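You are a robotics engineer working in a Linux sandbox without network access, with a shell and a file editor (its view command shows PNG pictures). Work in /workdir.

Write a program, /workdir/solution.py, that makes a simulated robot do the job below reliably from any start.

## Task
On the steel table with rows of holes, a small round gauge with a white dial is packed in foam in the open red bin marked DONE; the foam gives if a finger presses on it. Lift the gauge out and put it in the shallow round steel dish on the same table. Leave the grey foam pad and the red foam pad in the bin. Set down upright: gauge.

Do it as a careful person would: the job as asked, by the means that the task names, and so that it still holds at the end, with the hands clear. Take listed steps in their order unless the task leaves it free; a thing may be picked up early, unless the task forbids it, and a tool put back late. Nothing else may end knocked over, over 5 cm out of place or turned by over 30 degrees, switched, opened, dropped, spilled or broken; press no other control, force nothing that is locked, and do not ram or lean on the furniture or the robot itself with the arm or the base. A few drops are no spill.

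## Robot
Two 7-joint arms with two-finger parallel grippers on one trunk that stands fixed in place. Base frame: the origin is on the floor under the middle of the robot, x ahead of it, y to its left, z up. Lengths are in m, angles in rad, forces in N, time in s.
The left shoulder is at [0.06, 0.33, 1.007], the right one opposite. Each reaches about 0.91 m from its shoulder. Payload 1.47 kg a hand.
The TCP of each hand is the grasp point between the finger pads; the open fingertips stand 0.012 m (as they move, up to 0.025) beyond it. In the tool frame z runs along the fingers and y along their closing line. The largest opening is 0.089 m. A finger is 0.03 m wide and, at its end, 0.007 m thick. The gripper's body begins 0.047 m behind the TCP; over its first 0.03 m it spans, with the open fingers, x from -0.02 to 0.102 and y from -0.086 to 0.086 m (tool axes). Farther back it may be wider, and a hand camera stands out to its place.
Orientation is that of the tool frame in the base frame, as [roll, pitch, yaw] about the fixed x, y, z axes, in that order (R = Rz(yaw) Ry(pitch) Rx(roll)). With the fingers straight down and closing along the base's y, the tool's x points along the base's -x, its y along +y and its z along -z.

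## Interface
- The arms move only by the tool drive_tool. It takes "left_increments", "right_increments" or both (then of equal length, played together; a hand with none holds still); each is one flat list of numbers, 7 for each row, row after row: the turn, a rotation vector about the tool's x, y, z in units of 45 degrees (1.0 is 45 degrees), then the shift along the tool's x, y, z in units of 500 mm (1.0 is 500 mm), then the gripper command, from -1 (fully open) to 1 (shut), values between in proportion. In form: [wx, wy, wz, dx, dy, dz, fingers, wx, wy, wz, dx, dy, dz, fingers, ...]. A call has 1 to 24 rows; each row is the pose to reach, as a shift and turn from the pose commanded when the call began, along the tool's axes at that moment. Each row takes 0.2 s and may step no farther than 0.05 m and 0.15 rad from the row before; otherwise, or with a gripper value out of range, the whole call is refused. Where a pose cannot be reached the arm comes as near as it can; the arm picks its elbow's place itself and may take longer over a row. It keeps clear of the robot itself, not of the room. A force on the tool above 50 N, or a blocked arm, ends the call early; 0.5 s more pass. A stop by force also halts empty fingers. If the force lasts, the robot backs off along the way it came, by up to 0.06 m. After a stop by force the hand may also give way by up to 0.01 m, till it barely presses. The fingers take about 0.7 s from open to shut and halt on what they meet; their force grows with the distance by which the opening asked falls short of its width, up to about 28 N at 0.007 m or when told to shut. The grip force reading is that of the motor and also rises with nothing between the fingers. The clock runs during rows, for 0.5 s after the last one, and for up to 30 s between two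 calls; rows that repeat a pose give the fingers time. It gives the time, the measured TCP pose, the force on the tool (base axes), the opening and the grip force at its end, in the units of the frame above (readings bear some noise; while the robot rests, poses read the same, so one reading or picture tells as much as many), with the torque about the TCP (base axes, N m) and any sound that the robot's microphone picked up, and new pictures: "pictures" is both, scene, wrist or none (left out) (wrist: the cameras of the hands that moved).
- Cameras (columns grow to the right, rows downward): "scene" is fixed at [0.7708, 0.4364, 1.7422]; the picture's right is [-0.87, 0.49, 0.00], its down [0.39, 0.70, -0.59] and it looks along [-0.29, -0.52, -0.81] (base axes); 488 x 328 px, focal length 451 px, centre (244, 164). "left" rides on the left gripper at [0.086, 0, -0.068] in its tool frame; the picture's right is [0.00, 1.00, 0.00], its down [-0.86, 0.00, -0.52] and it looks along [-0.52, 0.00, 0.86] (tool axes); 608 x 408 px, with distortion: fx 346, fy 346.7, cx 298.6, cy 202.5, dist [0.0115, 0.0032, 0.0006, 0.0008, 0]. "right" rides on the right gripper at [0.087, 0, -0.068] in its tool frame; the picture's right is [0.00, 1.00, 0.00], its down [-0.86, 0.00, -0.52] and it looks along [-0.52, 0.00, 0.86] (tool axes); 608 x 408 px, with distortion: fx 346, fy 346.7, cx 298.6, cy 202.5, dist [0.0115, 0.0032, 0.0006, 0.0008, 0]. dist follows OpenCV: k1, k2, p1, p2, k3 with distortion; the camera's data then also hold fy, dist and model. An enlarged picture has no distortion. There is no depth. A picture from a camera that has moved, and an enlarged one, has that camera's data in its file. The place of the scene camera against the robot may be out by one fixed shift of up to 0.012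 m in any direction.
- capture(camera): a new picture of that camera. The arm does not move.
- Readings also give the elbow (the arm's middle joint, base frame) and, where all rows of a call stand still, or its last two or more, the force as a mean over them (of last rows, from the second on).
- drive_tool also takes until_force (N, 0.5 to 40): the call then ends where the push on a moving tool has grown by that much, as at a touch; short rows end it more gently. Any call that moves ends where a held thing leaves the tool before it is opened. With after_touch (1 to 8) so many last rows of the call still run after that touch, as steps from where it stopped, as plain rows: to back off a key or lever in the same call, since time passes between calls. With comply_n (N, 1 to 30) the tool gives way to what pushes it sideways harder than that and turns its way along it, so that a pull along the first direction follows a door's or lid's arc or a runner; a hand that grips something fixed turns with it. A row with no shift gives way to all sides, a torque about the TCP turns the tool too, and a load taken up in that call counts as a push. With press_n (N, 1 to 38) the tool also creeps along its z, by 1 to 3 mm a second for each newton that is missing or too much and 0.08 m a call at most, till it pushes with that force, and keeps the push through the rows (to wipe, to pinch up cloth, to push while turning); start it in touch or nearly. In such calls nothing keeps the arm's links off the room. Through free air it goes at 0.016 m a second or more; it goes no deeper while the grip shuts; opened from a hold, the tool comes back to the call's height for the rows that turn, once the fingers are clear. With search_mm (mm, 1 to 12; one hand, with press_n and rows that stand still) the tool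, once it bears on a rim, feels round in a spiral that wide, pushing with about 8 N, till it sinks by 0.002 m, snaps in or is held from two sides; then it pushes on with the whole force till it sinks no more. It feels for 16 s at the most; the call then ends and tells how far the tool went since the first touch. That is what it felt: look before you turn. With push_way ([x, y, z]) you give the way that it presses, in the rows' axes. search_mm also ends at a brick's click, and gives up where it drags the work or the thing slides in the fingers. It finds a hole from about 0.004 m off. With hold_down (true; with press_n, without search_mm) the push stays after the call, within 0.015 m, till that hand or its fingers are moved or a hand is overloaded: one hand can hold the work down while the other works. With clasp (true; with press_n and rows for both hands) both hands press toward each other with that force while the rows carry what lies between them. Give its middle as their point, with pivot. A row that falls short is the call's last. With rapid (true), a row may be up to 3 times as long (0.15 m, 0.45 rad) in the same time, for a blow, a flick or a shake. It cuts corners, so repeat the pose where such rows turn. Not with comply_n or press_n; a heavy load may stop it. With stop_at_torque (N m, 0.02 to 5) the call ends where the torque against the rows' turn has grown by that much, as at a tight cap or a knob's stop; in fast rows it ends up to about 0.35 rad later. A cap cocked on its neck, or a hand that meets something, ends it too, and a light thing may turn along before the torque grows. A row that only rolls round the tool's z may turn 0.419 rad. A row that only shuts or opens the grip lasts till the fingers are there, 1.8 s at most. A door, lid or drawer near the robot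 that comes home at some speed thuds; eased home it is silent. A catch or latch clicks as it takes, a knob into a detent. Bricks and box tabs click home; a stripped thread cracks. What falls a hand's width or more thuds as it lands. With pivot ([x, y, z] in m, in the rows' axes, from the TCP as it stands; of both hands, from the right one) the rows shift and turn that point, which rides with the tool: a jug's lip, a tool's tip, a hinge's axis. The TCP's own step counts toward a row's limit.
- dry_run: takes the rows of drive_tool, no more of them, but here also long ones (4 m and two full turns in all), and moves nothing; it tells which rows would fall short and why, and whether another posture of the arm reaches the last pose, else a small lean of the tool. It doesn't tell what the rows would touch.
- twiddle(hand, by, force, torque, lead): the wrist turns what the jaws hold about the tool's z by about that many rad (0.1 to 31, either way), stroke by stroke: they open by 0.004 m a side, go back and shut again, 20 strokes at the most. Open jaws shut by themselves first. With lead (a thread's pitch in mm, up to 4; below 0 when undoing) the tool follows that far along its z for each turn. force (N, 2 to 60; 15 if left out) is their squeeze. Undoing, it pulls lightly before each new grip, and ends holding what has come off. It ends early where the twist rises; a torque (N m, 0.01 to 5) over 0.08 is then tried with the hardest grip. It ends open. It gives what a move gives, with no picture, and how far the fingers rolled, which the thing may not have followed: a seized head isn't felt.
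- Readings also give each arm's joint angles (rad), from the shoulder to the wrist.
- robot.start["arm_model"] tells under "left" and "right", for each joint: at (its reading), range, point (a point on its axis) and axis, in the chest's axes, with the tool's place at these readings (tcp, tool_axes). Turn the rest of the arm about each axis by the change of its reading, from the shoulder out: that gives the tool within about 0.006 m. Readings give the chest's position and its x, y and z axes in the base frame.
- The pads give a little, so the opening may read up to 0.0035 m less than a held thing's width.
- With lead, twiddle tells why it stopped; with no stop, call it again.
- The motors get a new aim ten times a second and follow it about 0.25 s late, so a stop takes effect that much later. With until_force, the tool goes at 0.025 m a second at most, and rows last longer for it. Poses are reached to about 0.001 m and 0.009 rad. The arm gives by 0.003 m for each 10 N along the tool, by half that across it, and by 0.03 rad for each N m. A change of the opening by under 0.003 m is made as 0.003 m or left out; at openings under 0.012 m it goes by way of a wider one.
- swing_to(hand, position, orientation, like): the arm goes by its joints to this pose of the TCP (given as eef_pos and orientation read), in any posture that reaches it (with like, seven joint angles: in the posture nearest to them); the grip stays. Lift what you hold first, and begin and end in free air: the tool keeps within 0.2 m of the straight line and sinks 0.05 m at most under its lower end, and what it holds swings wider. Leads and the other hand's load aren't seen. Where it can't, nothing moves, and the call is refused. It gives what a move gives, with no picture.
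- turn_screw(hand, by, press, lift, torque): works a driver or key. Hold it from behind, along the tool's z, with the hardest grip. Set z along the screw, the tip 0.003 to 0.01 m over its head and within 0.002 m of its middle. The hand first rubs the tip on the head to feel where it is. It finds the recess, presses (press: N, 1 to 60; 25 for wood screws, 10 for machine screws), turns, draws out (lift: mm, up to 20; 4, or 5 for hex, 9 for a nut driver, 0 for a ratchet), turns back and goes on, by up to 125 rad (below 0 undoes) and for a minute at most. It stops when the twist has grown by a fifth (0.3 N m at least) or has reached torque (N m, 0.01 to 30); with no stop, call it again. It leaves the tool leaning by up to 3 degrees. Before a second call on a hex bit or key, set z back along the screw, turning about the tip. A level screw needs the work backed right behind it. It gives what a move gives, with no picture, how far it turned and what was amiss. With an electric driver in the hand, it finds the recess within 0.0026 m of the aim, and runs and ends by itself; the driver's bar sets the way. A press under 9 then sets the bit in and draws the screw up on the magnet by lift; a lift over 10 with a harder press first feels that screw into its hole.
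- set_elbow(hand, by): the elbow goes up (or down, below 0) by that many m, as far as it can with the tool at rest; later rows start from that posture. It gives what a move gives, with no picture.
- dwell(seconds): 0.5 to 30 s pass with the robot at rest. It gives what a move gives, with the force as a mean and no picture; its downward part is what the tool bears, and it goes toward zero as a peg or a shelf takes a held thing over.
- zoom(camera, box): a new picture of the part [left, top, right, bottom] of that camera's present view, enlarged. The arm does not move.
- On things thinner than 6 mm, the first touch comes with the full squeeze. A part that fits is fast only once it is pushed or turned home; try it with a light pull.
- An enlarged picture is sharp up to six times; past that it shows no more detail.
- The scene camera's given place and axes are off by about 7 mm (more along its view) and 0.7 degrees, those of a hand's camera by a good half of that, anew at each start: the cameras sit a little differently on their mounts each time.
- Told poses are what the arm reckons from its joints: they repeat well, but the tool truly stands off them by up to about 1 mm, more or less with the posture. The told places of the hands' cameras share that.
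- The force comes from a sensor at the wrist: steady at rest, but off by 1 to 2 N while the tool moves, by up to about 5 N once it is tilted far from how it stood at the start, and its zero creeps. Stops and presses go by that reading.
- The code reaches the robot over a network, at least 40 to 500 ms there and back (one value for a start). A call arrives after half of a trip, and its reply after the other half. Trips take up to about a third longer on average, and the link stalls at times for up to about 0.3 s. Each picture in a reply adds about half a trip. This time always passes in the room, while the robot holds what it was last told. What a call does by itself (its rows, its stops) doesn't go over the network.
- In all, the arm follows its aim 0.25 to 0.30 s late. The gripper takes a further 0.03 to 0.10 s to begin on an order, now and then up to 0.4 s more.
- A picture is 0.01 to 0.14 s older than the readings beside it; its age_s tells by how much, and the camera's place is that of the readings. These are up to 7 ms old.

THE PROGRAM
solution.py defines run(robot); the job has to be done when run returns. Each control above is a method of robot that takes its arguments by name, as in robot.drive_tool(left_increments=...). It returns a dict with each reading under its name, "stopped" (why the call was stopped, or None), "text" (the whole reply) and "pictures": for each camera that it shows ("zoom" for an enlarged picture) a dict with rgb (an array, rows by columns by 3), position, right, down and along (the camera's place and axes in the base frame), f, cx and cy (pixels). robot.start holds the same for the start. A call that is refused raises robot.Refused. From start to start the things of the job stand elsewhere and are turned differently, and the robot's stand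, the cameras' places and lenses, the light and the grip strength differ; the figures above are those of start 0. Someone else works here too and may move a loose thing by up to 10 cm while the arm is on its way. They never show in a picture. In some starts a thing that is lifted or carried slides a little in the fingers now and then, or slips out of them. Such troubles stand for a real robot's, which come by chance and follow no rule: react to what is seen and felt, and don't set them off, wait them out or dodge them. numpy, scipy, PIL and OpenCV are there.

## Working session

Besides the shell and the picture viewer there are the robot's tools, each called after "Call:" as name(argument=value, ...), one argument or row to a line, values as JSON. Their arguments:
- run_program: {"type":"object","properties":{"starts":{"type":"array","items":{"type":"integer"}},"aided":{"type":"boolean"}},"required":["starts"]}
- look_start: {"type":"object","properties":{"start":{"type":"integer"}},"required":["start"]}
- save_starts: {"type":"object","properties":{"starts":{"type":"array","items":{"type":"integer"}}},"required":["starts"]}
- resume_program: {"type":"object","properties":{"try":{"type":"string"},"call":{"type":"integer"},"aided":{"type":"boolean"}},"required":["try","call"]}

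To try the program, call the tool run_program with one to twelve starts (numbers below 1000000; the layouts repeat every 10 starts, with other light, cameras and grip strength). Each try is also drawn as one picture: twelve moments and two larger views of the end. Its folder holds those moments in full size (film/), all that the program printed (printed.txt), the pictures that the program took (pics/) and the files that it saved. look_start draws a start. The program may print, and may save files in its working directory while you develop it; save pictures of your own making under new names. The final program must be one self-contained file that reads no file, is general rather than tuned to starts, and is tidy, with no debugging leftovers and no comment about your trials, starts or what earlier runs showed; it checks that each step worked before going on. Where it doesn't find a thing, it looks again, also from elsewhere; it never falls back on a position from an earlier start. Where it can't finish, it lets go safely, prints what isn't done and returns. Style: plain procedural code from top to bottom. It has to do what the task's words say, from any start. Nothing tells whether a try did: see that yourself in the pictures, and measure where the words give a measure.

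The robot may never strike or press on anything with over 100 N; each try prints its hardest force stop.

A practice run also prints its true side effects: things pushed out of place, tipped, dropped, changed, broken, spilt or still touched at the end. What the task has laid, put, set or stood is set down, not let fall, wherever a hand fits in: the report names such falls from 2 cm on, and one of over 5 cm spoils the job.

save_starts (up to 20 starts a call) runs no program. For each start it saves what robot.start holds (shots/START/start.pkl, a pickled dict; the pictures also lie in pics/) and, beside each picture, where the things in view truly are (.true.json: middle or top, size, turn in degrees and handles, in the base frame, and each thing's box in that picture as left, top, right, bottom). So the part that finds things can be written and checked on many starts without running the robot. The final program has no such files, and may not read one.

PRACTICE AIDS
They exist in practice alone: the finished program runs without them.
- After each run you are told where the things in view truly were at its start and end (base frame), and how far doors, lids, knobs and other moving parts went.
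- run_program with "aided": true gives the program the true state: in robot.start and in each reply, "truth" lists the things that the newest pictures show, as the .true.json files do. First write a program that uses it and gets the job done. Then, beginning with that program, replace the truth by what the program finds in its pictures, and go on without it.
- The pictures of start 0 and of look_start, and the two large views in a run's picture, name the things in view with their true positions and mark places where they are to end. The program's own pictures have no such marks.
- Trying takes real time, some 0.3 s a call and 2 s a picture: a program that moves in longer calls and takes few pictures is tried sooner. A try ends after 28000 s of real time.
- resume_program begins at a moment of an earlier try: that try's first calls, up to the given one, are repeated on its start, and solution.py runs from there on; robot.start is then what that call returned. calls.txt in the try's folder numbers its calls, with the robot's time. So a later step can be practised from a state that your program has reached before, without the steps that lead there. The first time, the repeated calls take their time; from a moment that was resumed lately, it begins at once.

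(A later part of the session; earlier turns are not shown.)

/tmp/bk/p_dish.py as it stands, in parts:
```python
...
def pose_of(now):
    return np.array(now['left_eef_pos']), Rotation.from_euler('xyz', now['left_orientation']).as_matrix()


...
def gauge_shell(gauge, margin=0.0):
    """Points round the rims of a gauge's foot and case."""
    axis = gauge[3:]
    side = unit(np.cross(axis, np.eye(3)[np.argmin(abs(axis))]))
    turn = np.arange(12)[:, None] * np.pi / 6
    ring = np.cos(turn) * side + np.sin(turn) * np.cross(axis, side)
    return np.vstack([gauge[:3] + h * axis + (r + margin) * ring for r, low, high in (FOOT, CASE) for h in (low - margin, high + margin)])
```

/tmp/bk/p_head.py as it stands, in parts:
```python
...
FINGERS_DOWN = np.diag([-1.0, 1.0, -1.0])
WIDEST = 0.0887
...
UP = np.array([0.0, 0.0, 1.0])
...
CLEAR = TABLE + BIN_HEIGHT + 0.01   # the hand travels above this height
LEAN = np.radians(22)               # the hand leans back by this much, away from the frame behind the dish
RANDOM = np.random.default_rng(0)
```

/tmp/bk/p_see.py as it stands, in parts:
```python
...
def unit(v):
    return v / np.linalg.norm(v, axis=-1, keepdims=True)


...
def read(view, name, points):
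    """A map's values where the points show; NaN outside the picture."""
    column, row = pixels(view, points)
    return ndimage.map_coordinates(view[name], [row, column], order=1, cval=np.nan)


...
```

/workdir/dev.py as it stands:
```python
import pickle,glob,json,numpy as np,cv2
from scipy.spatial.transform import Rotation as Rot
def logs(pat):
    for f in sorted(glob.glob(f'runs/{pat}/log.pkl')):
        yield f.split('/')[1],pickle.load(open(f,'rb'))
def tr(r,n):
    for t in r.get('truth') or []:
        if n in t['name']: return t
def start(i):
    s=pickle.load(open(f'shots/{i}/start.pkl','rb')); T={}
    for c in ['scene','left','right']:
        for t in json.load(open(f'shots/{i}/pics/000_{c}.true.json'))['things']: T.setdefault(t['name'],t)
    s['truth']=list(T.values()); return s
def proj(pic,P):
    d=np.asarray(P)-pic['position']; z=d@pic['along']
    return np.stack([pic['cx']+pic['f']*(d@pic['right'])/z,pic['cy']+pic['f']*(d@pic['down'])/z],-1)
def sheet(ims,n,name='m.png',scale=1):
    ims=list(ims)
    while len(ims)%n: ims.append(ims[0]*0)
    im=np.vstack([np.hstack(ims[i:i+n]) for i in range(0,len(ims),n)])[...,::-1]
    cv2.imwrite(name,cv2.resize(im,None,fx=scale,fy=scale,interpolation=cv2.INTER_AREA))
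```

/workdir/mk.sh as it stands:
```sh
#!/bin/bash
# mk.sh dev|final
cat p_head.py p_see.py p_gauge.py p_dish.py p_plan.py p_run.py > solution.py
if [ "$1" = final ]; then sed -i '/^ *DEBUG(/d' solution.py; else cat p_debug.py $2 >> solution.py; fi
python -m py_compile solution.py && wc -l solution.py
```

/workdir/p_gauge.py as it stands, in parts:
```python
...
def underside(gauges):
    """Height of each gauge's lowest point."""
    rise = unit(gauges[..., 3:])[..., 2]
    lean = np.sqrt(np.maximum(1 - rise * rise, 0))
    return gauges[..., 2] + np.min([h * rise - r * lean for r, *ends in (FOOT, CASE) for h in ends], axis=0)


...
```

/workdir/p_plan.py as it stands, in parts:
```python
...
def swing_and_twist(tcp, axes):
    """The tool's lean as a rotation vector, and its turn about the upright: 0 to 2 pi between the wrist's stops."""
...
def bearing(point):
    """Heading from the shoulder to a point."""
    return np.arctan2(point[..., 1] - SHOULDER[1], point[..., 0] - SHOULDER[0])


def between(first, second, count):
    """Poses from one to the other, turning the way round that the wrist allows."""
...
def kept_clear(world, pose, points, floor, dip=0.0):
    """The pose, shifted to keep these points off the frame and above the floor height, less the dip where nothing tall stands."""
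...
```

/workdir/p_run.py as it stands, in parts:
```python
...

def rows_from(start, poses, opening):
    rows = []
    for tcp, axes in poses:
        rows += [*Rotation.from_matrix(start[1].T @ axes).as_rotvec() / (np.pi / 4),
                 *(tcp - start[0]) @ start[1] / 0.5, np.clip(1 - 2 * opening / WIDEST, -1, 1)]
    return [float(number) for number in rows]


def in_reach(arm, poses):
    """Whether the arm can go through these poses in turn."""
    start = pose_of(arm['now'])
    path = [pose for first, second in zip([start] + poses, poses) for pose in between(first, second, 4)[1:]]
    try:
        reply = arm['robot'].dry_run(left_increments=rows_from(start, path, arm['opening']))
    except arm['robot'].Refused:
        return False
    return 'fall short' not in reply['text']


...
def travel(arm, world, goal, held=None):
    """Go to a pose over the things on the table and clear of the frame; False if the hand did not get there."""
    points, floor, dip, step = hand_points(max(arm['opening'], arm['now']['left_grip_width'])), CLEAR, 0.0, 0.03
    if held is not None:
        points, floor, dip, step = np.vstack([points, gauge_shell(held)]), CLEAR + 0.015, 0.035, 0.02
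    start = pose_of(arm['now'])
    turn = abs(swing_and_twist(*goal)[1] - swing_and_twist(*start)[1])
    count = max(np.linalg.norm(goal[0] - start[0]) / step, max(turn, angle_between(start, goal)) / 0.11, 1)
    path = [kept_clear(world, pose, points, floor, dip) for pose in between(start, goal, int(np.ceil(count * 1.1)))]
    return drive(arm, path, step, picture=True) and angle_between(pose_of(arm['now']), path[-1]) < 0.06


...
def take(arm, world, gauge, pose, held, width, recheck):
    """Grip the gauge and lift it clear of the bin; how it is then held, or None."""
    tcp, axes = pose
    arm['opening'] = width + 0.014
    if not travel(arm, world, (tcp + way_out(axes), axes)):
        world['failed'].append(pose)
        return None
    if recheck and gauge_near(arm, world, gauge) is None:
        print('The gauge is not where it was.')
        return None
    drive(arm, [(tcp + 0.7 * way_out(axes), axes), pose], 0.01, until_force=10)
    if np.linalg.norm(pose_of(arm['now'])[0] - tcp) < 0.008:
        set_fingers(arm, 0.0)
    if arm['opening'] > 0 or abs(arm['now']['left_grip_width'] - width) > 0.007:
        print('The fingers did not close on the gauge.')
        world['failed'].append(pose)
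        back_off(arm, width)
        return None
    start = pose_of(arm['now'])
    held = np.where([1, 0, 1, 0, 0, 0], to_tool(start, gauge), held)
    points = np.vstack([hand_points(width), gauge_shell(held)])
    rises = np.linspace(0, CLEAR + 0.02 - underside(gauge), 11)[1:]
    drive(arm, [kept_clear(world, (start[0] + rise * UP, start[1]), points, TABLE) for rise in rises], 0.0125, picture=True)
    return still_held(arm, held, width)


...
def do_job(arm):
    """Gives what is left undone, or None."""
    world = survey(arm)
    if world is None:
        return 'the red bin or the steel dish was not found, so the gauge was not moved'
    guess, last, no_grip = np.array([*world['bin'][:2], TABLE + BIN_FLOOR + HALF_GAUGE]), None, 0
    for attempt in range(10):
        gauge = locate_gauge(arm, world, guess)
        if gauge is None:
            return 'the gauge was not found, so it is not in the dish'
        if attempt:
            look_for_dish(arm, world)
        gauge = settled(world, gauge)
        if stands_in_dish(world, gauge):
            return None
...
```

View /workdir/m.png

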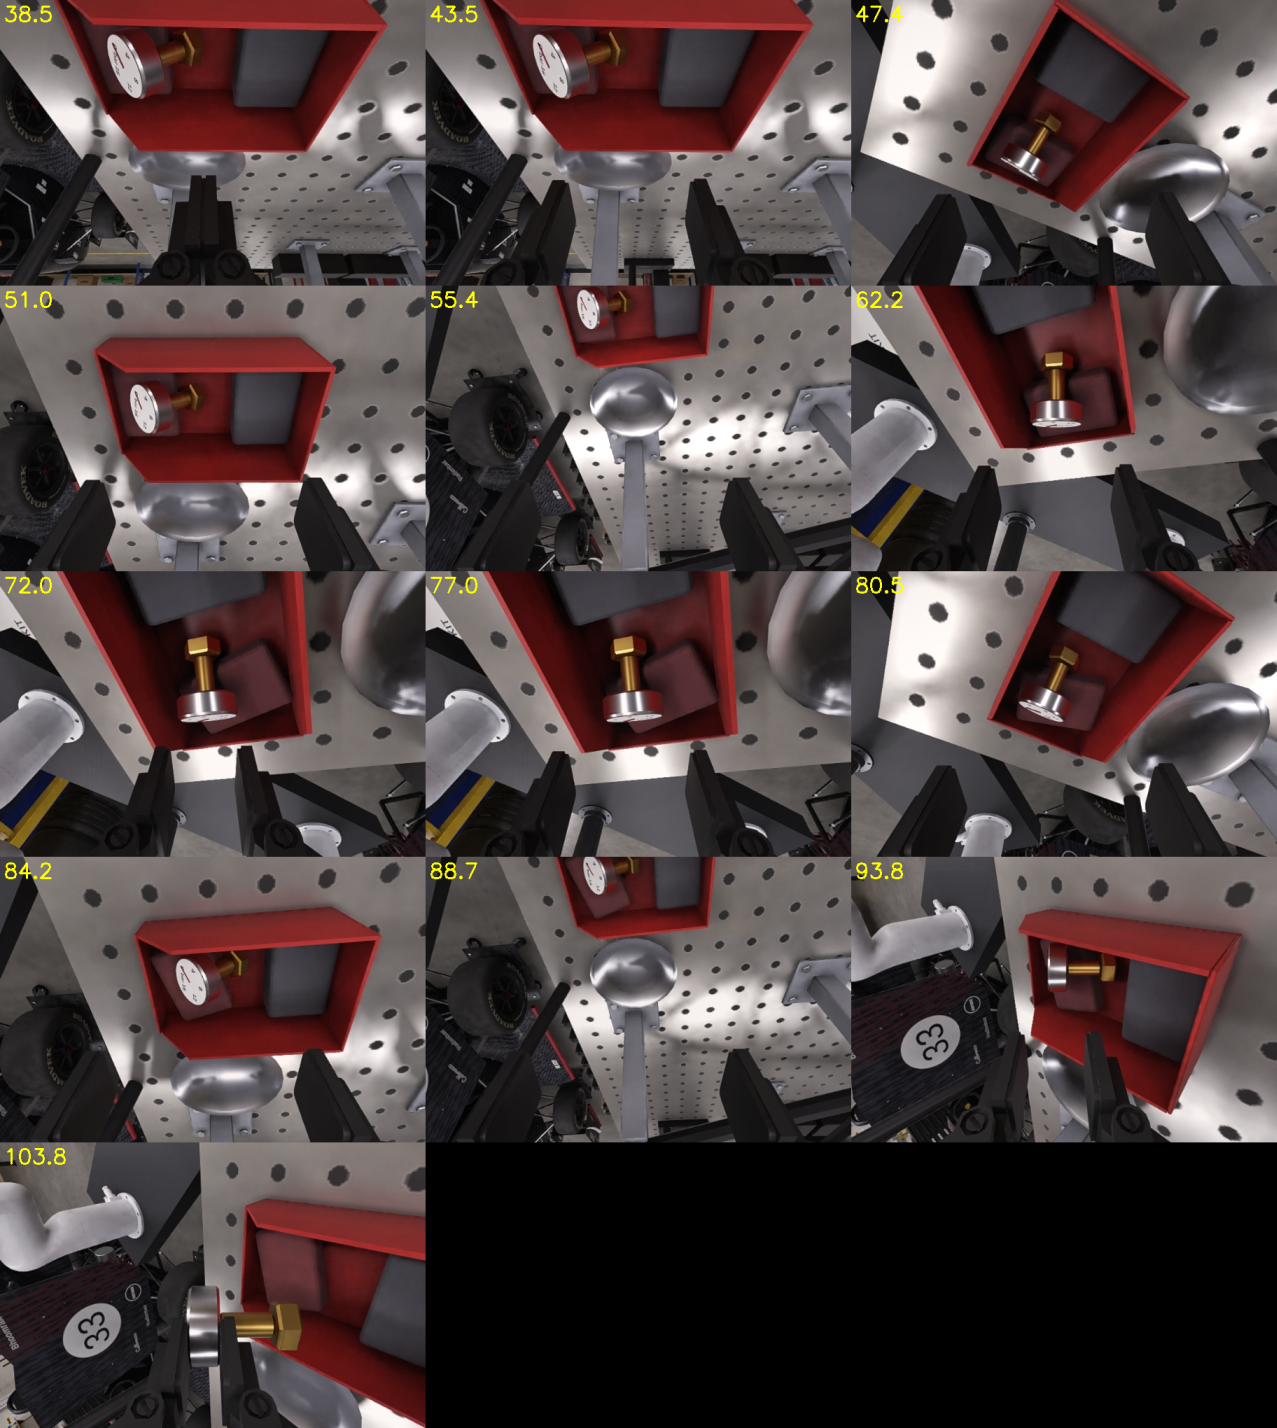

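```bash
cd /workdir && python - <<'E'
s=open('p_run.py').read()
s=s.replace("    rises = np.linspace(0, CLEAR + 0.02 - underside(gauge), 11)[1:]\n",
"    rises = np.linspace(0, kept_clear(world, start, points, CARRY, DIP)[0][2] - start[0][2], 11)[1:]\n")
s=s.replace("gauge_shell(held)]), CLEAR + 0.015, 0.035, 0.02","gauge_shell(held)]), CARRY, DIP, 0.02")
s=s.replace("for attempt in range(10):","for attempt in range(16):")
open('p_run.py','w').write(s)
s=open('p_head.py').read()
s=s.replace("LEAN = np","CARRY, DIP = CLEAR + 0.015, 0.035   # a held gauge travels this high, less the dip where nothing tall stands\nLEAN = np")
open('p_head.py','w').write(s)
E
grep -n "CARRY" p_*.py; ./mk.sh dev
```

```text
p_head.py:35:CARRY, DIP = CLEAR + 0.015, 0.035   # a held gauge travels this high, less the dip where nothing tall stands
p_run.py:49:        points, floor, dip, step = np.vstack([points, gauge_shell(held)]), CARRY, DIP, 0.02
p_run.py:284:    rises = np.linspace(0, kept_clear(world, start, points, CARRY, DIP)[0][2] - start[0][2], 11)[1:]
1119 solution.py
```

Call:
run_program(
  starts=[13,24,106,205],
)

```text
start 13: the program ran to its end; ended at 79 s after 27 calls; force stops 0; side effects: none; picture: runs/024_start13/film.png
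truly, at the start (base frame, m): screw-in compression gauge middle [0.495, 0.071, 0.933], turned -45.0 degrees; magnetic parts dish middle [0.712, 0.005, 0.914], turned -88.0 degrees; foam applicator middle [0.532, 0.108, 0.922]; scouring pad middle [0.458, 0.034, 0.915]; finished parts bin middle [0.495, 0.071, 0.937], turned -45.0 degrees; red valve spring retainer middle [0.65, 0.269, 0.955], slid to -0.0 (shut 0.0, open 0.016); valve spring middle [0.65, 0.269, 0.917], turned -45.0 degrees
truly, at the end (base frame, m): screw-in compression gauge middle [0.71, 0.005, 0.957], turned -48.0 degrees; magnetic parts dish middle [0.712, 0.005, 0.914], turned -88.0 degrees; foam applicator middle [0.531, 0.108, 0.922]; scouring pad middle [0.458, 0.034, 0.915]; finished parts bin middle [0.495, 0.071, 0.937], turned -45.0 degrees; red valve spring retainer middle [0.65, 0.269, 0.955], slid to -0.0 (shut 0.0, open 0.016); valve spring middle [0.65, 0.269, 0.917], turned -45.0 degrees
truly, parts that move: red valve spring retainer slides from 0 (shut) to 16 (open) mm: -0 at the start, -0 to -0 on the way, -0 at the end
The gauge slipped out of the fingers.
The gauge stands upright in the dish.

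start 24: the program ran to its end; ended at 87 s after 33 calls; force stops 0; side effects: none; picture: runs/024_start24/film.png
truly, at the start (base frame, m): screw-in compression gauge middle [0.46, 0.106, 0.933], turned -45.0 degrees; magnetic parts dish middle [0.681, 0.055, 0.914], turned -8.0 degrees; foam applicator middle [0.496, 0.143, 0.922]; scouring pad middle [0.423, 0.07, 0.915]; finished parts bin middle [0.46, 0.106, 0.937], turned -45.0 degrees; red valve spring retainer middle [0.615, 0.304, 0.955], slid to -0.0 (shut 0.0, open 0.016); valve spring middle [0.615, 0.304, 0.917], turned -45.0 degrees
truly, at the end (base frame, m): screw-in compression gauge middle [0.678, 0.054, 0.957], turned 33.0 degrees; magnetic parts dish middle [0.681, 0.055, 0.914], turned -8.0 degrees; foam applicator middle [0.498, 0.146, 0.922]; scouring pad middle [0.424, 0.071, 0.915]; finished parts bin middle [0.461, 0.107, 0.937], turned -45.0 degrees; red valve spring retainer middle [0.615, 0.304, 0.955], slid to -0.0 (shut 0.0, open 0.016); valve spring middle [0.615, 0.304, 0.917], turned -45.0 degrees
truly, parts that move: red valve spring retainer slides from 0 (shut) to 16 (open) mm: -0 at the start, -0 to -0 on the way, -0 at the end
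The gauge slipped out of the fingers.
The gauge stands upright in the dish.

start 106: the program ran to its end; ended at 64 s after 20 calls; force stops 0; side effects: none; picture: runs/024_start106/film.png
truly, at the start (base frame, m): screw-in compression gauge middle [0.495, 0.071, 0.933], turned -45.0 degrees; magnetic parts dish middle [0.733, 0.029, 0.914], turned 26.0 degrees; foam applicator middle [0.532, 0.108, 0.922]; scouring pad middle [0.458, 0.034, 0.915]; finished parts bin middle [0.495, 0.071, 0.937], turned -45.0 degrees; plush toy middle [0.63, -0.332, 1.315], turned -20.0 degrees; red valve spring retainer middle [0.65, 0.269, 0.955], slid to -0.0 (shut 0.0, open 0.016)
truly, at the end (base frame, m): screw-in compression gauge middle [0.734, 0.027, 0.957], turned -48.0 degrees; magnetic parts dish middle [0.733, 0.029, 0.914], turned 26.0 degrees; foam applicator middle [0.532, 0.107, 0.922]; scouring pad middle [0.458, 0.034, 0.915]; red valve spring retainer middle [0.65, 0.269, 0.955], slid to -0.0 (shut 0.0, open 0.016); finished parts bin middle [0.495, 0.071, 0.937], turned -45.0 degrees; valve spring middle [0.65, 0.269, 0.917], turned -45.0 degrees; plush toy middle [0.63, -0.332, 1.315], turned -20.0 degrees
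truly, parts that move: red valve spring retainer slides from 0 (shut) to 16 (open) mm: -0 at the start, -0 to -0 on the way, -0 at the end
The gauge stands upright in the dish.

start 205: the program ran to its end; ended at 278 s after 88 calls; force stops 0; side effects: none; picture: runs/024_start205/film.png
truly, at the start (base frame, m): screw-in compression gauge middle [0.424, 0.142, 0.933], turned -45.0 degrees; magnetic parts dish middle [0.52, 0.021, 0.914], turned 125.0 degrees; foam applicator middle [0.461, 0.178, 0.922]; scouring pad middle [0.387, 0.105, 0.915]; plush toy middle [0.56, -0.261, 1.315], turned -20.0 degrees; finished parts bin middle [0.424, 0.142, 0.937], turned -45.0 degrees; red valve spring retainer middle [0.58, 0.34, 0.955], slid to -0.0 (shut 0.0, open 0.016); valve spring middle [0.58, 0.34, 0.917], turned -45.0 degrees
truly, at the end (base frame, m): screw-in compression gauge middle [0.521, 0.021, 0.957], turned -169.0 degrees; magnetic parts dish middle [0.52, 0.021, 0.914], turned 125.0 degrees; foam applicator middle [0.463, 0.181, 0.922]; scouring pad middle [0.391, 0.102, 0.915]; finished parts bin middle [0.425, 0.144, 0.937], turned -45.0 degrees; plush toy middle [0.56, -0.261, 1.315], turned -20.0 degrees; red valve spring retainer middle [0.58, 0.34, 0.955], slid to -0.0 (shut 0.0, open 0.016)
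truly, parts that move: red valve spring retainer slides from 0 (shut) to 16 (open) mm: -0 at the start, -0 to -0 on the way, -0 at the end
The gauge slipped out of the fingers.
The gauge slipped out of the fingers.
The gauge slipped out of the fingers.
The gauge stands upright in the dish.
```

```bash
cd /workdir && for s in 13 24 106 205; do echo == $s; cut -c1-170 runs/024_start$s/debug.txt; done
```

```text
== 13
seen t19 [0.493, 0.071, 0.932] tilt 3 [4.848, 5.126] 
plan t19 [0.494, 0.072, 0.933] tilt 0 z 0.953 lean 28 twist 346 beta 28 off [0.0, 0.0, 0.0] w 0.044 dish True 
near t26 [0.497, 0.068, 0.931] tilt 7 [3.951, 0.0] 
stop t33.9 stopped in row 6 (left hand): the held thing left the tool;  F [-0.3, 0.0, 0.3]
seen t44 [0.493, 0.07, 0.931] tilt 3 [4.549, 5.749] 
plan t48 [0.492, 0.07, 0.933] tilt 0 z 0.953 lean 28 twist 346 beta 28 off [0.0, 0.0, 0.0] w 0.044 dish True 
held t63 [0.494, 0.07, 1.028] tilt 0 8.284 
held t67 [0.655, 0.032, 0.998] tilt 0 8.703 
stop t74.1 stopped in row 9 (left hand): the force on the tool changed  F [-0.6, 0.0, 0.2]
held t74 [0.71, 0.007, 0.957] tilt 0 8.922 
touch t74 [0.71, 0.007, 0.957] tilt 0 [1.0, 0.0] 
near t79 [0.709, 0.005, 0.956] tilt 2 [7.386, 0.001] 
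== 24
seen t20 [0.458, 0.107, 0.932] tilt 1 [5.12, 5.83] 
plan t20 [0.458, 0.107, 0.933] tilt 0 z 0.953 lean 22 twist 345 beta 22 off [0.0, 0.0, 0.0] w 0.044 dish True 
near t27 [0.463, 0.102, 0.929] tilt 9 [6.008, 0.001] 
stop t36.5 stopped in row 10 (left hand): the held thing left the tool; F [0.3, 0.1, 0.0]
seen t47 [0.473, 0.123, 0.935] tilt 23 [4.39, 6.938] 
dry left hand would fall short: row 3, 4, 5, 6, 7, 8, 9, 10, 11, 12, 13, 14 (row 3: joint 7 at its end (1 is at the shoulder); short by 0.014 m and 1.658 
dry left hand would fall short: row 3, 4, 5, 6, 7, 8, 9, 10, 11, 12, 13, 14 (row 3: joint 7 at its end (1 is at the shoulder); short by 0.014 m and 1.763 
dry left hand would fall short: row 3, 4, 5, 6, 7, 8, 9, 10, 11, 12, 13, 14 (row 3: joint 7 at its end (1 is at the shoulder); short by 0.014 m and 1.641 
dry left hand would fall short: row 3, 4, 5, 6, 7, 8, 9, 10, 11, 12, 13, 14 (row 3: joint 7 at its end (1 is at the shoulder); short by 0.013 m and 1.658 
dry left hand would fall short: row 3, 4, 5, 6, 7, 8, 9, 10, 11, 12, 13, 14 (row 3: joint 7 at its end (1 is at the shoulder); short by 0.015 m and 1.937 
dry left hand would fall short: row 3, 4, 5, 6, 7, 8, 9, 10, 11, 12, 13, 14 (row 3: joint 7 at its end (1 is at the shoulder); short by 0.014 m and 1.745 
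plan t51 [0.473, 0.123, 0.936] tilt 23 z 0.969 lean 44 twist 274 beta 22 off [11.0, 0.0, 10.0] w 0.044 dish True 
near t59 [0.472, 0.116, 0.933] tilt 27 [4.427, 0.001] 
held t69 [0.471, 0.12, 1.031] tilt 23 8.284 
held t74 [0.624, 0.082, 0.997] tilt 0 6.244 
stop t81.5 stopped in row 10 (left hand): the force on the tool changed F [0.0, 0.4, 0.1]
held t82 [0.678, 0.056, 0.957] tilt 0 7.029 
touch t82 [0.678, 0.056, 0.957] tilt 0 [1.0, 0.0] 
near t87 [0.679, 0.053, 0.952] tilt 1 [4.226, 0.002] 
== 106
seen t19 [0.494, 0.071, 0.933] tilt 2 [4.911, 5.598] 
plan t19 [0.495, 0.071, 0.933] tilt 0 z 0.953 lean 28 twist 346 beta 28 off [0.0, 0.0, 0.0] w 0.044 dish True 
near t27 [0.502, 0.063, 0.929] tilt 14 [4.717, 0.002] 
held t36 [0.494, 0.072, 1.03] tilt 0 8.494 
held t41 [0.677, 0.054, 0.996] tilt 0 8.913 
stop t48.0 stopped in row 8 (left hand): the force on the tool changed  F [0.3, 0.1, 0.5]
held t48 [0.734, 0.029, 0.959] tilt 0 8.887 
touch t48 [0.734, 0.029, 0.959] tilt 0 [1.0, 0.002] 
near t53 [0.734, 0.028, 0.959] tilt 1 [6.554, 0.001] 
seen t59 [0.734, 0.028, 0.958] tilt 1 [6.084, 6.721] 
== 205
seen t21 [0.424, 0.14, 0.931] tilt 1 [5.263, 6.0] 
plan t21 [0.424, 0.141, 0.933] tilt 0 z 0.953 lean 22 twist 344 beta 22 off [0.0, 0.0, 0.0] w 0.044 dish True 
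near t29 [0.429, 0.135, 0.929] tilt 12 [5.742, 0.001] 
stop t38.8 stopped in row 9 (left hand): the held thing left the tool;  F [-0.3, 0.1, -0.5]
seen t52 [0.411, 0.112, 0.93] tilt 51 [8.109, 8.656] 
plan t56 [0.411, 0.112, 0.932] tilt 51 z 0.970 lean 39 twist 189 beta -180 off [0.0, 0.0, 32.0] w 0.016 dish False 
near t66 [0.412, 0.114, 0.932] tilt 53 [7.73, 0.002] 
stop t75.7 stopped in row 10 (left hand): the held thing left the tool; F [1.5, -0.8, -0.1]
seen t90 [0.409, 0.15, 0.917] tilt 83 [7.261, 6.138] 
plan t94 [0.409, 0.15, 0.924] tilt 83 z 0.937 lean 3 twist 336 beta -86 off [-6.0, 0.0, 15.0] w 0.0258 dish False 
near t99 [0.408, 0.15, 0.92] tilt 81 [6.168, 0.002] 
held t109 [0.408, 0.153, 1.009] tilt 83 6.724 
held t114 [0.588, 0.13, 0.983] tilt 87 6.666 
held t118 [0.589, 0.131, 0.984] tilt 78 6.354 
stop t124.9 stopped in row 8 (left hand): the force on the tool changed  F [0.1, -0.3, -0.1]
held t125 [0.589, 0.131, 0.92] tilt 78 6.422 
touch t125 [0.589, 0.131, 0.92] tilt 78 [1.0, 0.001] 
seen t140 [0.589, 0.128, 0.915] tilt 80 [7.706, 8.324] 
dry left hand would fall short: row 3, 4, 5, 6, 7, 8, 9, 10, 11, 12, 13, 14 (row 3: joint 7 at its end (1 is at the shoulder); short by 0.025 m and 1.902 
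dry left hand would fall short: row 3, 4, 5, 6, 7, 8, 9, 10, 11, 12, 13, 14 (row 3: joint 7 at its end (1 is at the shoulder); short by 0.024 m and 1.885 
dry left hand would fall short: row 3, 4, 5, 6, 7, 8, 9, 10, 11, 12, 13, 14 (row 3: joint 7 at its end (1 is at the shoulder); short by 0.023 m and 1.868 
plan t145 [0.589, 0.128, 0.92] tilt 80 z 0.935 lean 36 twist 256 beta -44 off [6.0, 0.0, 10.0] w 0.044 dish True 
near t153 [0.587, 0.128, 0.915] tilt 80 [3.122, 0.003] 
stop t164.4 stopped in row 10 (left hand): the held thing left the tool; F [1.7, -0.8, 0.2]
seen t176 [0.637, 0.157, 0.924] tilt 178 [7.521, 8.463] 
seen t185 [0.635, 0.158, 0.925] tilt 175 [9.279, 7.439] 
plan t189 [0.634, 0.159, 0.928] tilt 180 z 0.952 lean 34 twist 344 beta -146 off [0.0, 0.0, 0.0] w 0.0258 dish False 
near t195 [0.633, 0.157, 0.928] tilt 178 [9.947, 0.002] 
held t204 [0.636, 0.157, 0.992] tilt 180 5.684 
held t211 [0.623, 0.167, 0.995] tilt 109 6.71 
stop t218.3 stopped in row 8 (left hand): the force on the tool changed  F [-0.6, -0.6, 0.0]
held t218 [0.624, 0.166, 0.931] tilt 109 7.813 
touch t218 [0.624, 0.166, 0.931] tilt 109 [1.0, 0.001] 
seen t233 [0.611, 0.157, 0.914] tilt 78 [7.243, 8.201] 
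dry left hand would fall short: row 4 (row 4: the arm is stretched; short by 0.01 m and 0.052 rad; another posture of the arm reaches the last pose)
plan t238 [0.611, 0.157, 0.919] tilt 78 z 0.935 lean 28 twist 242 beta -50 off [6.0, 0.0, 10.0] w 0.044 dish True 
near t246 [0.61, 0.157, 0.914] tilt 78 [4.143, 0.003] 
held t256 [0.612, 0.158, 0.985] tilt 87 2.784 
held t263 [0.47, 0.055, 1.021] tilt 0 3.937 
stop t271.4 stopped in row 8 (left hand): the force on the tool changed  F [-0.4, -0.7, -0.2]
held t271 [0.522, 0.02, 0.958] tilt 0 3.939 
touch t271 [0.522, 0.02, 0.958] tilt 0 [1.0, 0.001] 
near t277 [0.522, 0.024, 0.96] tilt 8 [3.899, 0.002] 
```

```bash
cd /workdir && python - <<'E'
s=open('p_run.py').read()
old=s[s.index("def rows_from"):s.index("def in_reach")]
new='''def rows_from(start, poses, opening):
    """The rows that lead through these poses; past half a turn they go on the same way round."""
    rows, last = [], np.zeros(3)
    for tcp, axes in poses:
        turn = Rotation.from_matrix(start[1].T @ axes).as_rotvec()
        if np.linalg.norm(turn - last) > np.pi:
            turn -= 2 * np.pi * unit(turn)
        rows += [*turn / (np.pi / 4), *(tcp - start[0]) @ start[1] / 0.5, np.clip(1 - 2 * opening / WIDEST, -1, 1)]
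        last = turn
    return [float(number) for number in rows]


'''
open('old_rows.py','w').write(old.replace('rows_from','rows_old'))
s=s.replace(old,new); open('p_run.py','w').write(s)
E
cat > x4.py <<'E'
exec_old=1
E
cat old_rows.py > x4.py; cat >> x4.py <<'E'
def run(robot):
    start=pose_of(robot.start); print(np.degrees(swing_and_twist(*start)[1]))
    p=np.array([0.47,0.12,1.03])
    for tw in (200,160,120,90,45,20):
        for sw in ([0,0,0],[0.3,-0.3,0]):
            goal=(p,(Rotation.from_rotvec(sw)*Rotation.from_rotvec((bearing(p)+np.radians(tw))*UP)).as_matrix()@FINGERS_DOWN)
            back=(np.array([.66,.06,1.0]),(Rotation.from_rotvec([0,-.3,0])*Rotation.from_rotvec((bearing(p)+np.radians(330))*UP)).as_matrix()@FINGERS_DOWN)
            poses=[goal,(p-0.05*UP,goal[1]),back]
            path=[pose for first, second in zip([start] + poses, poses) for pose in between(first, second, 4)[1:]]
            for f in (rows_old,rows_from):
                try: t=robot.dry_run(left_increments=f(start,path,WIDEST))['text'][:110]
                except robot.Refused as e: t='REFUSED '+str(e)[:100]
                print(tw,sw,f.__name__,t)
E
./mk.sh dev x4.py; grep -n "" runs/024_start24/calls.txt | sed -n 12,20p
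```

```text
1144 solution.py
12:12 39.2 s drive_tool
13:13 40.6 s drive_tool
14:14 44.0 s drive_tool
15:15 47.3 s drive_tool
16:16 50.9 s drive_tool
17:17 53.9 s dry_run
18:18 54.1 s dry_run
19:19 54.3 s dry_run
20:20 54.4 s dry_run
```

Call:
resume_program(
  try="runs/024_start24",
  call=16,
)

```text
start 24: the program ran to its end; ended at 55 s after 24 calls; force stops 0; side effects: engine gauge was dropped, not set down; screw-in compression gauge was let fall 8 cm into its place; picture: runs/025_start24/film.png
truly, at the start (base frame, m): screw-in compression gauge middle [0.46, 0.106, 0.933], turned -45.0 degrees; magnetic parts dish middle [0.681, 0.055, 0.914], turned -8.0 degrees; foam applicator middle [0.496, 0.143, 0.922]; scouring pad middle [0.423, 0.07, 0.915]; finished parts bin middle [0.46, 0.106, 0.937], turned -45.0 degrees; red valve spring retainer middle [0.615, 0.304, 0.955], slid to -0.0 (shut 0.0, open 0.016); valve spring middle [0.615, 0.304, 0.917], turned -45.0 degrees
truly, at the end (base frame, m): screw-in compression gauge middle [0.473, 0.122, 0.935], turned -46.0 degrees; magnetic parts dish middle [0.681, 0.055, 0.914], turned -8.0 degrees; foam applicator middle [0.499, 0.146, 0.922]; scouring pad middle [0.424, 0.071, 0.915]; red valve spring retainer middle [0.615, 0.304, 0.955], slid to -0.0 (shut 0.0, open 0.016); finished parts bin middle [0.461, 0.107, 0.937], turned -45.0 degrees; valve spring middle [0.615, 0.304, 0.917], turned -45.0 degrees
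truly, parts that move: red valve spring retainer slides from 0 (shut) to 16 (open) mm: -0 at the start, -0 to -0 on the way, -0 at the end
 5, 6, 7, 8, 9 (row 4: the arm would meet the other arm; short by 0.007 m an
200 [0.3, -0.3, 0] rows_from left hand would fall short: row 4, 5, 6, 7, 8, 9 (row 4: the arm would meet the other arm; short by 0.007 m an
160 [0, 0, 0] rows_old left hand would fall short: row 4, 5, 6, 7, 8, 9 (row 4: joint 7 at its end (1 is at the shoulder); short by 0
160 [0, 0, 0] rows_from every row is in reach
160 [0.3, -0.3, 0] rows_old left hand would fall short: row 4, 5, 6, 7, 8, 9 (row 4: joint 7 at its end (1 is at the shoulder); short by 0
160 [0.3, -0.3, 0] rows_from left hand would fall short: row 4, 5, 6, 7, 8, 9 (row 4: the arm would meet the other arm; short by 0.007 m an
120 [0, 0, 0] rows_old left hand would fall short: row 4, 5, 6, 7, 8, 9 (row 4: joint 7 at its end (1 is at the shoulder); short by 0
120 [0, 0, 0] rows_from every row is in reach
120 [0.3, -0.3, 0] rows_old left hand would fall short: row 4, 5, 6, 7, 8, 9 (row 4: joint 7 at its end (1 is at the shoulder); short by 0
120 [0.3, -0.3, 0] rows_from left hand would fall short: row 4, 5, 6, 7, 8, 9 (row 4: the arm would meet the other arm; short by 0.008 m an
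90 [0, 0, 0] rows_old left hand would fall short: row 3, 4, 5, 6, 7, 8, 9, 10 (row 3: joint 7 at its end (1 is at the shoulder); sho
90 [0, 0, 0] rows_from every row is in reach
90 [0.3, -0.3, 0] rows_old left hand would fall short: row 3, 4, 5, 6, 7, 8, 9, 10, 11 (row 3: joint 7 at its end (1 is at the shoulder);
90 [0.3, -0.3, 0] rows_from left hand would fall short: row 4, 5, 6, 7, 8, 9 (row 4: the arm would meet the other arm; short by 0.009 m an
45 [0, 0, 0] rows_old left hand would fall short: row 3, 4, 9, 10 (row 3: joint 7 at its end (1 is at the shoulder); short by 0.011 
45 [0, 0, 0] rows_from every row is in reach
45 [0.3, -0.3, 0] rows_old left hand would fall short: row 3, 4, 5, 6, 7, 8, 9, 10, 11, 12 (row 3: joint 7 at its end (1 is at the should
45 [0.3, -0.3, 0] rows_from left hand would fall short: row 4, 5, 6, 7, 8, 9 (row 4: the arm would meet the other arm; short by 0.015 m an
20 [0, 0, 0] rows_old left hand would fall short: row 3, 4, 9, 10 (row 3: joint 7 at its end (1 is at the shoulder); short by 0.009 
20 [0, 0, 0] rows_from every row is in reach
20 [0.3, -0.3, 0] rows_old left hand would fall short: row 3, 4, 5, 6, 7, 8, 9, 10, 11, 12 (row 3: joint 7 at its end (1 is at the should
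20 [0.3, -0.3, 0] rows_from left hand would fall short: row 4, 5, 6, 7, 8, 9 (row 4: the arm would meet the other arm; short by 0.025 m an
```

```bash
cd /workdir && ./mk.sh final && md5sum solution.py && grep -c DEBUG solution.py
```

```text
1085 solution.py
9cb794f7f8126f6aa12c553943cbe3f4  solution.py
0
```

Call:
run_program(
  starts=[300,301,302,303,304,305,306,307,308,309,310,311],
)

```text
start 300: the program ran to its end; ended at 56 s after 16 calls; force stops 0; side effects: none; picture: runs/026_start300/film.png
truly, at the start (base frame, m): screw-in compression gauge middle [0.53, 0.106, 0.933], turned -45.0 degrees; magnetic parts dish middle [0.744, 0.04, 0.914], turned -113.0 degrees; foam applicator middle [0.567, 0.143, 0.922]; scouring pad middle [0.494, 0.07, 0.915]; finished parts bin middle [0.53, 0.106, 0.937], turned -45.0 degrees; red valve spring retainer middle [0.686, 0.304, 0.955], slid to -0.0 (shut 0.0, open 0.016); valve spring middle [0.686, 0.304, 0.917], turned -45.0 degrees
truly, at the end (base frame, m): screw-in compression gauge middle [0.746, 0.037, 0.957], turned -45.0 degrees; magnetic parts dish middle [0.744, 0.04, 0.914], turned -113.0 degrees; foam applicator middle [0.567, 0.143, 0.922]; scouring pad middle [0.494, 0.07, 0.915]; finished parts bin middle [0.53, 0.106, 0.937], turned -45.0 degrees; red valve spring retainer middle [0.686, 0.304, 0.955], slid to -0.0 (shut 0.0, open 0.016); valve spring middle [0.686, 0.304, 0.917], turned -45.0 degrees
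truly, parts that move: red valve spring retainer slides from 0 (shut) to 16 (open) mm: -0 at the start, -0 to -0 on the way, -0 at the end
The gauge stands upright in the dish.

start 301: the program ran to its end; ended at 120 s after 39 calls; force stops 0; side effects: none; picture: runs/026_start301/film.png
truly, at the start (base frame, m): screw-in compression gauge middle [0.424, 0.141, 0.933], turned -45.0 degrees; magnetic parts dish middle [0.687, 0.143, 0.914], turned -131.0 degrees; foam applicator middle [0.461, 0.178, 0.922]; scouring pad middle [0.387, 0.105, 0.915]; plush toy middle [0.56, -0.261, 1.315], turned -20.0 degrees; finished parts bin middle [0.424, 0.141, 0.937], turned -45.0 degrees; red valve spring retainer middle [0.58, 0.339, 0.955], slid to -0.0 (shut 0.0, open 0.016); valve spring middle [0.58, 0.339, 0.917], turned -45.0 degrees
truly, at the end (base frame, m): screw-in compression gauge middle [0.687, 0.144, 0.957], turned 61.0 degrees; magnetic parts dish middle [0.687, 0.143, 0.914], turned -131.0 degrees; foam applicator middle [0.461, 0.179, 0.922]; scouring pad middle [0.386, 0.104, 0.915]; plush toy middle [0.56, -0.261, 1.315], turned -20.0 degrees; red valve spring retainer middle [0.58, 0.339, 0.955], slid to -0.0 (shut 0.0, open 0.016); valve spring middle [0.58, 0.339, 0.917], turned -45.0 degrees; finished parts bin middle [0.424, 0.141, 0.937], turned -45.0 degrees
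truly, parts that move: red valve spring retainer slides from 0 (shut) to 16 (open) mm: -0 at the start, -0 to -0 on the way, -0 at the end
The gauge slipped out of the fingers.
The gauge is not where it was.
The gauge stands upright in the dish.

start 302: the program ran to its end; ended at 57 s after 16 calls; force stops 0; side effects: none; picture: runs/026_start302/film.png
truly, at the start (base frame, m): screw-in compression gauge middle [0.46, 0.106, 0.933], turned -45.0 degrees; magnetic parts dish middle [0.725, 0.106, 0.914], turned -95.0 degrees; foam applicator middle [0.496, 0.143, 0.922]; scouring pad middle [0.423, 0.07, 0.915]; finished parts bin middle [0.46, 0.106, 0.937], turned -45.0 degrees; red valve spring retainer middle [0.615, 0.304, 0.955], slid to -0.0 (shut 0.0, open 0.016); valve spring middle [0.615, 0.304, 0.917], turned -45.0 degrees
truly, at the end (base frame, m): screw-in compression gauge middle [0.726, 0.107, 0.957], turned -35.0 degrees; magnetic parts dish middle [0.725, 0.106, 0.914], turned -95.0 degrees; foam applicator middle [0.498, 0.143, 0.922]; scouring pad middle [0.423, 0.07, 0.915]; red valve spring retainer middle [0.615, 0.304, 0.955], slid to -0.0 (shut 0.0, open 0.016); valve spring middle [0.615, 0.304, 0.917], turned -45.0 degrees; finished parts bin middle [0.46, 0.106, 0.937], turned -45.0 degrees
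truly, parts that move: red valve spring retainer slides from 0 (shut) to 16 (open) mm: -0 at the start, -0 to -0 on the way, -0 at the end
The gauge stands upright in the dish.

start 303: the program ran to its end; ended at 51 s after 16 calls; force stops 0; side effects: none; picture: runs/026_start303/film.png
truly, at the start (base frame, m): screw-in compression gauge middle [0.495, 0.071, 0.933], turned -45.0 degrees; magnetic parts dish middle [0.712, 0.005, 0.914], turned -88.0 degrees; foam applicator middle [0.532, 0.107, 0.922]; scouring pad middle [0.458, 0.034, 0.915]; finished parts bin middle [0.495, 0.071, 0.937], turned -45.0 degrees; red valve spring retainer middle [0.651, 0.269, 0.955], slid to -0.0 (shut 0.0, open 0.016); plush toy middle [0.63, -0.332, 1.315], turned -20.0 degrees; valve spring middle [0.651, 0.269, 0.917], turned -45.0 degrees
truly, at the end (base frame, m): screw-in compression gauge middle [0.713, 0.004, 0.957], turned -45.0 degrees; magnetic parts dish middle [0.712, 0.005, 0.914], turned -88.0 degrees; foam applicator middle [0.532, 0.107, 0.922]; scouring pad middle [0.458, 0.034, 0.915]; finished parts bin middle [0.495, 0.071, 0.937], turned -45.0 degrees; red valve spring retainer middle [0.651, 0.269, 0.955], slid to -0.0 (shut 0.0, open 0.016); valve spring middle [0.651, 0.269, 0.917], turned -45.0 degrees; plush toy middle [0.63, -0.332, 1.315], turned -20.0 degrees
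truly, parts that move: red valve spring retainer slides from 0 (shut) to 16 (open) mm: -0 at the start, -0 to -0 on the way, -0 at the end
The gauge stands upright in the dish.

start 304: the program ran to its end; ended at 56 s after 16 calls; force stops 0; side effects: none; picture: runs/026_start304/film.png
truly, at the start (base frame, m): screw-in compression gauge middle [0.46, 0.106, 0.933], turned -45.0 degrees; magnetic parts dish middle [0.681, 0.055, 0.914], turned -8.0 degrees; foam applicator middle [0.496, 0.143, 0.922]; scouring pad middle [0.423, 0.07, 0.915]; plush toy middle [0.595, -0.296, 1.315], turned -20.0 degrees; finished parts bin middle [0.46, 0.106, 0.937], turned -45.0 degrees; red valve spring retainer middle [0.615, 0.304, 0.955], slid to -0.0 (shut 0.0, open 0.016)
truly, at the end (base frame, m): screw-in compression gauge middle [0.682, 0.056, 0.957], turned -45.0 degrees; magnetic parts dish middle [0.681, 0.055, 0.914], turned -8.0 degrees; foam applicator middle [0.497, 0.142, 0.922]; scouring pad middle [0.423, 0.07, 0.915]; plush toy middle [0.595, -0.296, 1.315], turned -20.0 degrees; finished parts bin middle [0.46, 0.106, 0.937], turned -45.0 degrees
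truly, parts that move: red valve spring retainer slides from 0 (shut) to 16 (open) mm: -0 at the start, -0 to -0 on the way, -0 at the end
The gauge stands upright in the dish.

start 305: the program ran to its end; ended at 52 s after 16 calls; force stops 0; side effects: none; picture: runs/026_start305/film.png
truly, at the start (base frame, m): screw-in compression gauge middle [0.424, 0.142, 0.933], turned -45.0 degrees; magnetic parts dish middle [0.52, 0.021, 0.914], turned 125.0 degrees; foam applicator middle [0.461, 0.178, 0.922]; scouring pad middle [0.387, 0.105, 0.915]; finished parts bin middle [0.424, 0.142, 0.937], turned -45.0 degrees; red valve spring retainer middle [0.58, 0.34, 0.955], slid to -0.0 (shut 0.0, open 0.016); valve spring middle [0.58, 0.34, 0.917], turned -45.0 degrees
truly, at the end (base frame, m): screw-in compression gauge middle [0.519, 0.021, 0.957], turned -55.0 degrees; magnetic parts dish middle [0.52, 0.021, 0.914], turned 125.0 degrees; foam applicator middle [0.462, 0.18, 0.922]; scouring pad middle [0.387, 0.105, 0.915]; finished parts bin middle [0.424, 0.141, 0.937], turned -45.0 degrees; red valve spring retainer middle [0.58, 0.34, 0.955], slid to -0.0 (shut 0.0, open 0.016); valve spring middle [0.58, 0.34, 0.917], turned -45.0 degrees
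truly, parts that move: red valve spring retainer slides from 0 (shut) to 16 (open) mm: -0 at the start, -0 to -0 on the way, -0 at the end
The gauge stands upright in the dish.

start 306: the program ran to its end; ended at 50 s after 16 calls; force stops 0; side effects: none; picture: runs/026_start306/film.png
truly, at the start (base frame, m): screw-in compression gauge middle [0.495, 0.071, 0.933], turned -45.0 degrees; magnetic parts dish middle [0.733, 0.029, 0.914], turned 26.0 degrees; foam applicator middle [0.532, 0.108, 0.922]; scouring pad middle [0.458, 0.034, 0.915]; finished parts bin middle [0.495, 0.071, 0.937], turned -45.0 degrees; red valve spring retainer middle [0.65, 0.269, 0.955], slid to -0.0 (shut 0.0, open 0.016); plush toy middle [0.63, -0.332, 1.315], turned -20.0 degrees; valve spring middle [0.65, 0.269, 0.917], turned -45.0 degrees
truly, at the end (base frame, m): screw-in compression gauge middle [0.733, 0.027, 0.957], turned -35.0 degrees; magnetic parts dish middle [0.733, 0.029, 0.914], turned 26.0 degrees; foam applicator middle [0.532, 0.108, 0.922]; scouring pad middle [0.458, 0.034, 0.915]; finished parts bin middle [0.495, 0.071, 0.937], turned -45.0 degrees; red valve spring retainer middle [0.65, 0.269, 0.955], slid to -0.0 (shut 0.0, open 0.016); valve spring middle [0.65, 0.269, 0.917], turned -45.0 degrees; plush toy middle [0.63, -0.332, 1.315], turned -20.0 degrees
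truly, parts that move: red valve spring retainer slides from 0 (shut) to 16 (open) mm: -0 at the start, -0 to -0 on the way, -0 at the end
The gauge stands upright in the dish.

start 307: the program ran to its end; ended at 53 s after 16 calls; force stops 0; side effects: none; picture: runs/026_start307/film.png
truly, at the start (base frame, m): screw-in compression gauge middle [0.495, 0.142, 0.933], turned -45.0 degrees; magnetic parts dish middle [0.707, 0.058, 0.914], turned 158.0 degrees; foam applicator middle [0.532, 0.178, 0.922]; scouring pad middle [0.458, 0.105, 0.915]; finished parts bin middle [0.495, 0.142, 0.937], turned -45.0 degrees; plush toy middle [0.63, -0.261, 1.315], turned -20.0 degrees; red valve spring retainer middle [0.65, 0.34, 0.955], slid to -0.0 (shut 0.0, open 0.016)
truly, at the end (base frame, m): screw-in compression gauge middle [0.708, 0.057, 0.957], turned -36.0 degrees; magnetic parts dish middle [0.707, 0.058, 0.914], turned 158.0 degrees; foam applicator middle [0.532, 0.178, 0.922]; scouring pad middle [0.458, 0.105, 0.915]; finished parts bin middle [0.495, 0.142, 0.937], turned -45.0 degrees; red valve spring retainer middle [0.65, 0.34, 0.955], slid to -0.0 (shut 0.0, open 0.016); valve spring middle [0.65, 0.34, 0.917], turned -45.0 degrees; plush toy middle [0.63, -0.261, 1.315], turned -20.0 degrees
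truly, parts that move: red valve spring retainer slides from 0 (shut) to 16 (open) mm: -0 at the start, -0 to -0 on the way, -0 at the end
The gauge stands upright in the dish.

start 308: the program ran to its end; ended at 52 s after 16 calls; force stops 0; side effects: none; picture: runs/026_start308/film.png
truly, at the start (base frame, m): screw-in compression gauge middle [0.46, 0.177, 0.933], turned -45.0 degrees; magnetic parts dish middle [0.68, 0.176, 0.914], turned -124.0 degrees; foam applicator middle [0.496, 0.214, 0.922]; scouring pad middle [0.423, 0.14, 0.915]; finished parts bin middle [0.46, 0.177, 0.937], turned -45.0 degrees
truly, at the end (base frame, m): screw-in compression gauge middle [0.679, 0.177, 0.957], turned -35.0 degrees; magnetic parts dish middle [0.68, 0.176, 0.914], turned -124.0 degrees; foam applicator middle [0.497, 0.214, 0.922]; scouring pad middle [0.423, 0.14, 0.915]; red valve spring retainer middle [0.615, 0.375, 0.955], slid to -0.0 (shut 0.0, open 0.016); finished parts bin middle [0.46, 0.177, 0.937], turned -45.0 degrees; valve spring middle [0.615, 0.375, 0.917], turned -45.0 degrees
truly, parts that move: red valve spring retainer slides from 0 (shut) to 16 (open) mm: -0 at the start, -0 to -0 on the way, -0 at the end
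The gauge stands upright in the dish.

start 309: the program ran to its end; ended at 52 s after 16 calls; force stops 0; side effects: none; picture: runs/026_start309/film.png
truly, at the start (base frame, m): screw-in compression gauge middle [0.46, 0.106, 0.933], turned -45.0 degrees; magnetic parts dish middle [0.698, 0.2, 0.914], turned 120.0 degrees; foam applicator middle [0.496, 0.143, 0.922]; scouring pad middle [0.423, 0.07, 0.915]; finished parts bin middle [0.46, 0.106, 0.937], turned -45.0 degrees; red valve spring retainer middle [0.615, 0.304, 0.955], slid to -0.0 (shut 0.0, open 0.016); valve spring middle [0.615, 0.304, 0.917], turned -45.0 degrees
truly, at the end (base frame, m): screw-in compression gauge middle [0.692, 0.2, 0.957], turned -35.0 degrees; magnetic parts dish middle [0.698, 0.2, 0.914], turned 120.0 degrees; foam applicator middle [0.497, 0.144, 0.922]; scouring pad middle [0.423, 0.07, 0.915]; red valve spring retainer middle [0.615, 0.304, 0.955], slid to -0.0 (shut 0.0, open 0.016); valve spring middle [0.615, 0.304, 0.917], turned -45.0 degrees; finished parts bin middle [0.459, 0.106, 0.937], turned -45.0 degrees
truly, parts that move: red valve spring retainer slides from 0 (shut) to 16 (open) mm: -0 at the start, -0 to -0 on the way, -0 at the end
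The gauge stands upright in the dish.

start 310: the program ran to its end; ended at 52 s after 16 calls; force stops 0; side effects: none; picture: runs/026_start310/film.png
truly, at the start (base frame, m): screw-in compression gauge middle [0.53, 0.106, 0.933], turned -45.0 degrees; magnetic parts dish middle [0.744, 0.04, 0.914], turned -113.0 degrees; foam applicator middle [0.567, 0.143, 0.922]; scouring pad middle [0.494, 0.07, 0.915]; finished parts bin middle [0.53, 0.106, 0.937], turned -45.0 degrees
truly, at the end (base frame, m): screw-in compression gauge middle [0.743, 0.039, 0.957], turned -46.0 degrees; magnetic parts dish middle [0.744, 0.04, 0.914], turned -113.0 degrees; foam applicator middle [0.568, 0.144, 0.922]; scouring pad middle [0.494, 0.07, 0.915]; finished parts bin middle [0.53, 0.106, 0.937], turned -45.0 degrees; red valve spring retainer middle [0.686, 0.304, 0.955], slid to -0.0 (shut 0.0, open 0.016); valve spring middle [0.686, 0.304, 0.917], turned -45.0 degrees
truly, parts that move: red valve spring retainer slides from 0 (shut) to 16 (open) mm: -0 at the start, -0 to -0 on the way, -0 at the end
The gauge stands upright in the dish.

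start 311: the program ran to its end; ended at 53 s after 16 calls; force stops 0; side effects: none; picture: runs/026_start311/film.png
truly, at the start (base frame, m): screw-in compression gauge middle [0.424, 0.142, 0.933], turned -45.0 degrees; magnetic parts dish middle [0.687, 0.143, 0.914], turned -131.0 degrees; foam applicator middle [0.461, 0.178, 0.922]; scouring pad middle [0.387, 0.105, 0.915]; finished parts bin middle [0.424, 0.142, 0.937], turned -45.0 degrees; plush toy middle [0.56, -0.261, 1.315], turned -20.0 degrees; red valve spring retainer middle [0.58, 0.34, 0.955], slid to -0.0 (shut 0.0, open 0.016); valve spring middle [0.58, 0.34, 0.917], turned -45.0 degrees
truly, at the end (base frame, m): screw-in compression gauge middle [0.687, 0.142, 0.957], turned -35.0 degrees; magnetic parts dish middle [0.687, 0.143, 0.914], turned -131.0 degrees; foam applicator middle [0.461, 0.177, 0.922]; scouring pad middle [0.388, 0.105, 0.915]; red valve spring retainer middle [0.58, 0.34, 0.955], slid to -0.0 (shut 0.0, open 0.016); valve spring middle [0.58, 0.34, 0.917], turned -45.0 degrees; finished parts bin middle [0.424, 0.142, 0.937], turned -45.0 degrees; plush toy middle [0.56, -0.261, 1.315], turned -20.0 degrees
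truly, parts that move: red valve spring retainer slides from 0 (shut) to 16 (open) mm: -0 at the start, -0 to -0 on the way, -0 at the end
The gauge stands upright in the dish.
```

```bash
cd /workdir && python - <<'E'
from dev import *
ims=[]
for s in range(300,312):
    f=sorted(glob.glob(f'runs/026_start{s}/pics/*_left.png'))[-1]
    im=cv2.imread(f)[...,::-1].copy(); cv2.putText(im,str(s),(5,30),0,1,(255,255,0),2); ims.append(im)
sheet(ims,4,scale=0.55)
E
```

```text
(no output)
```

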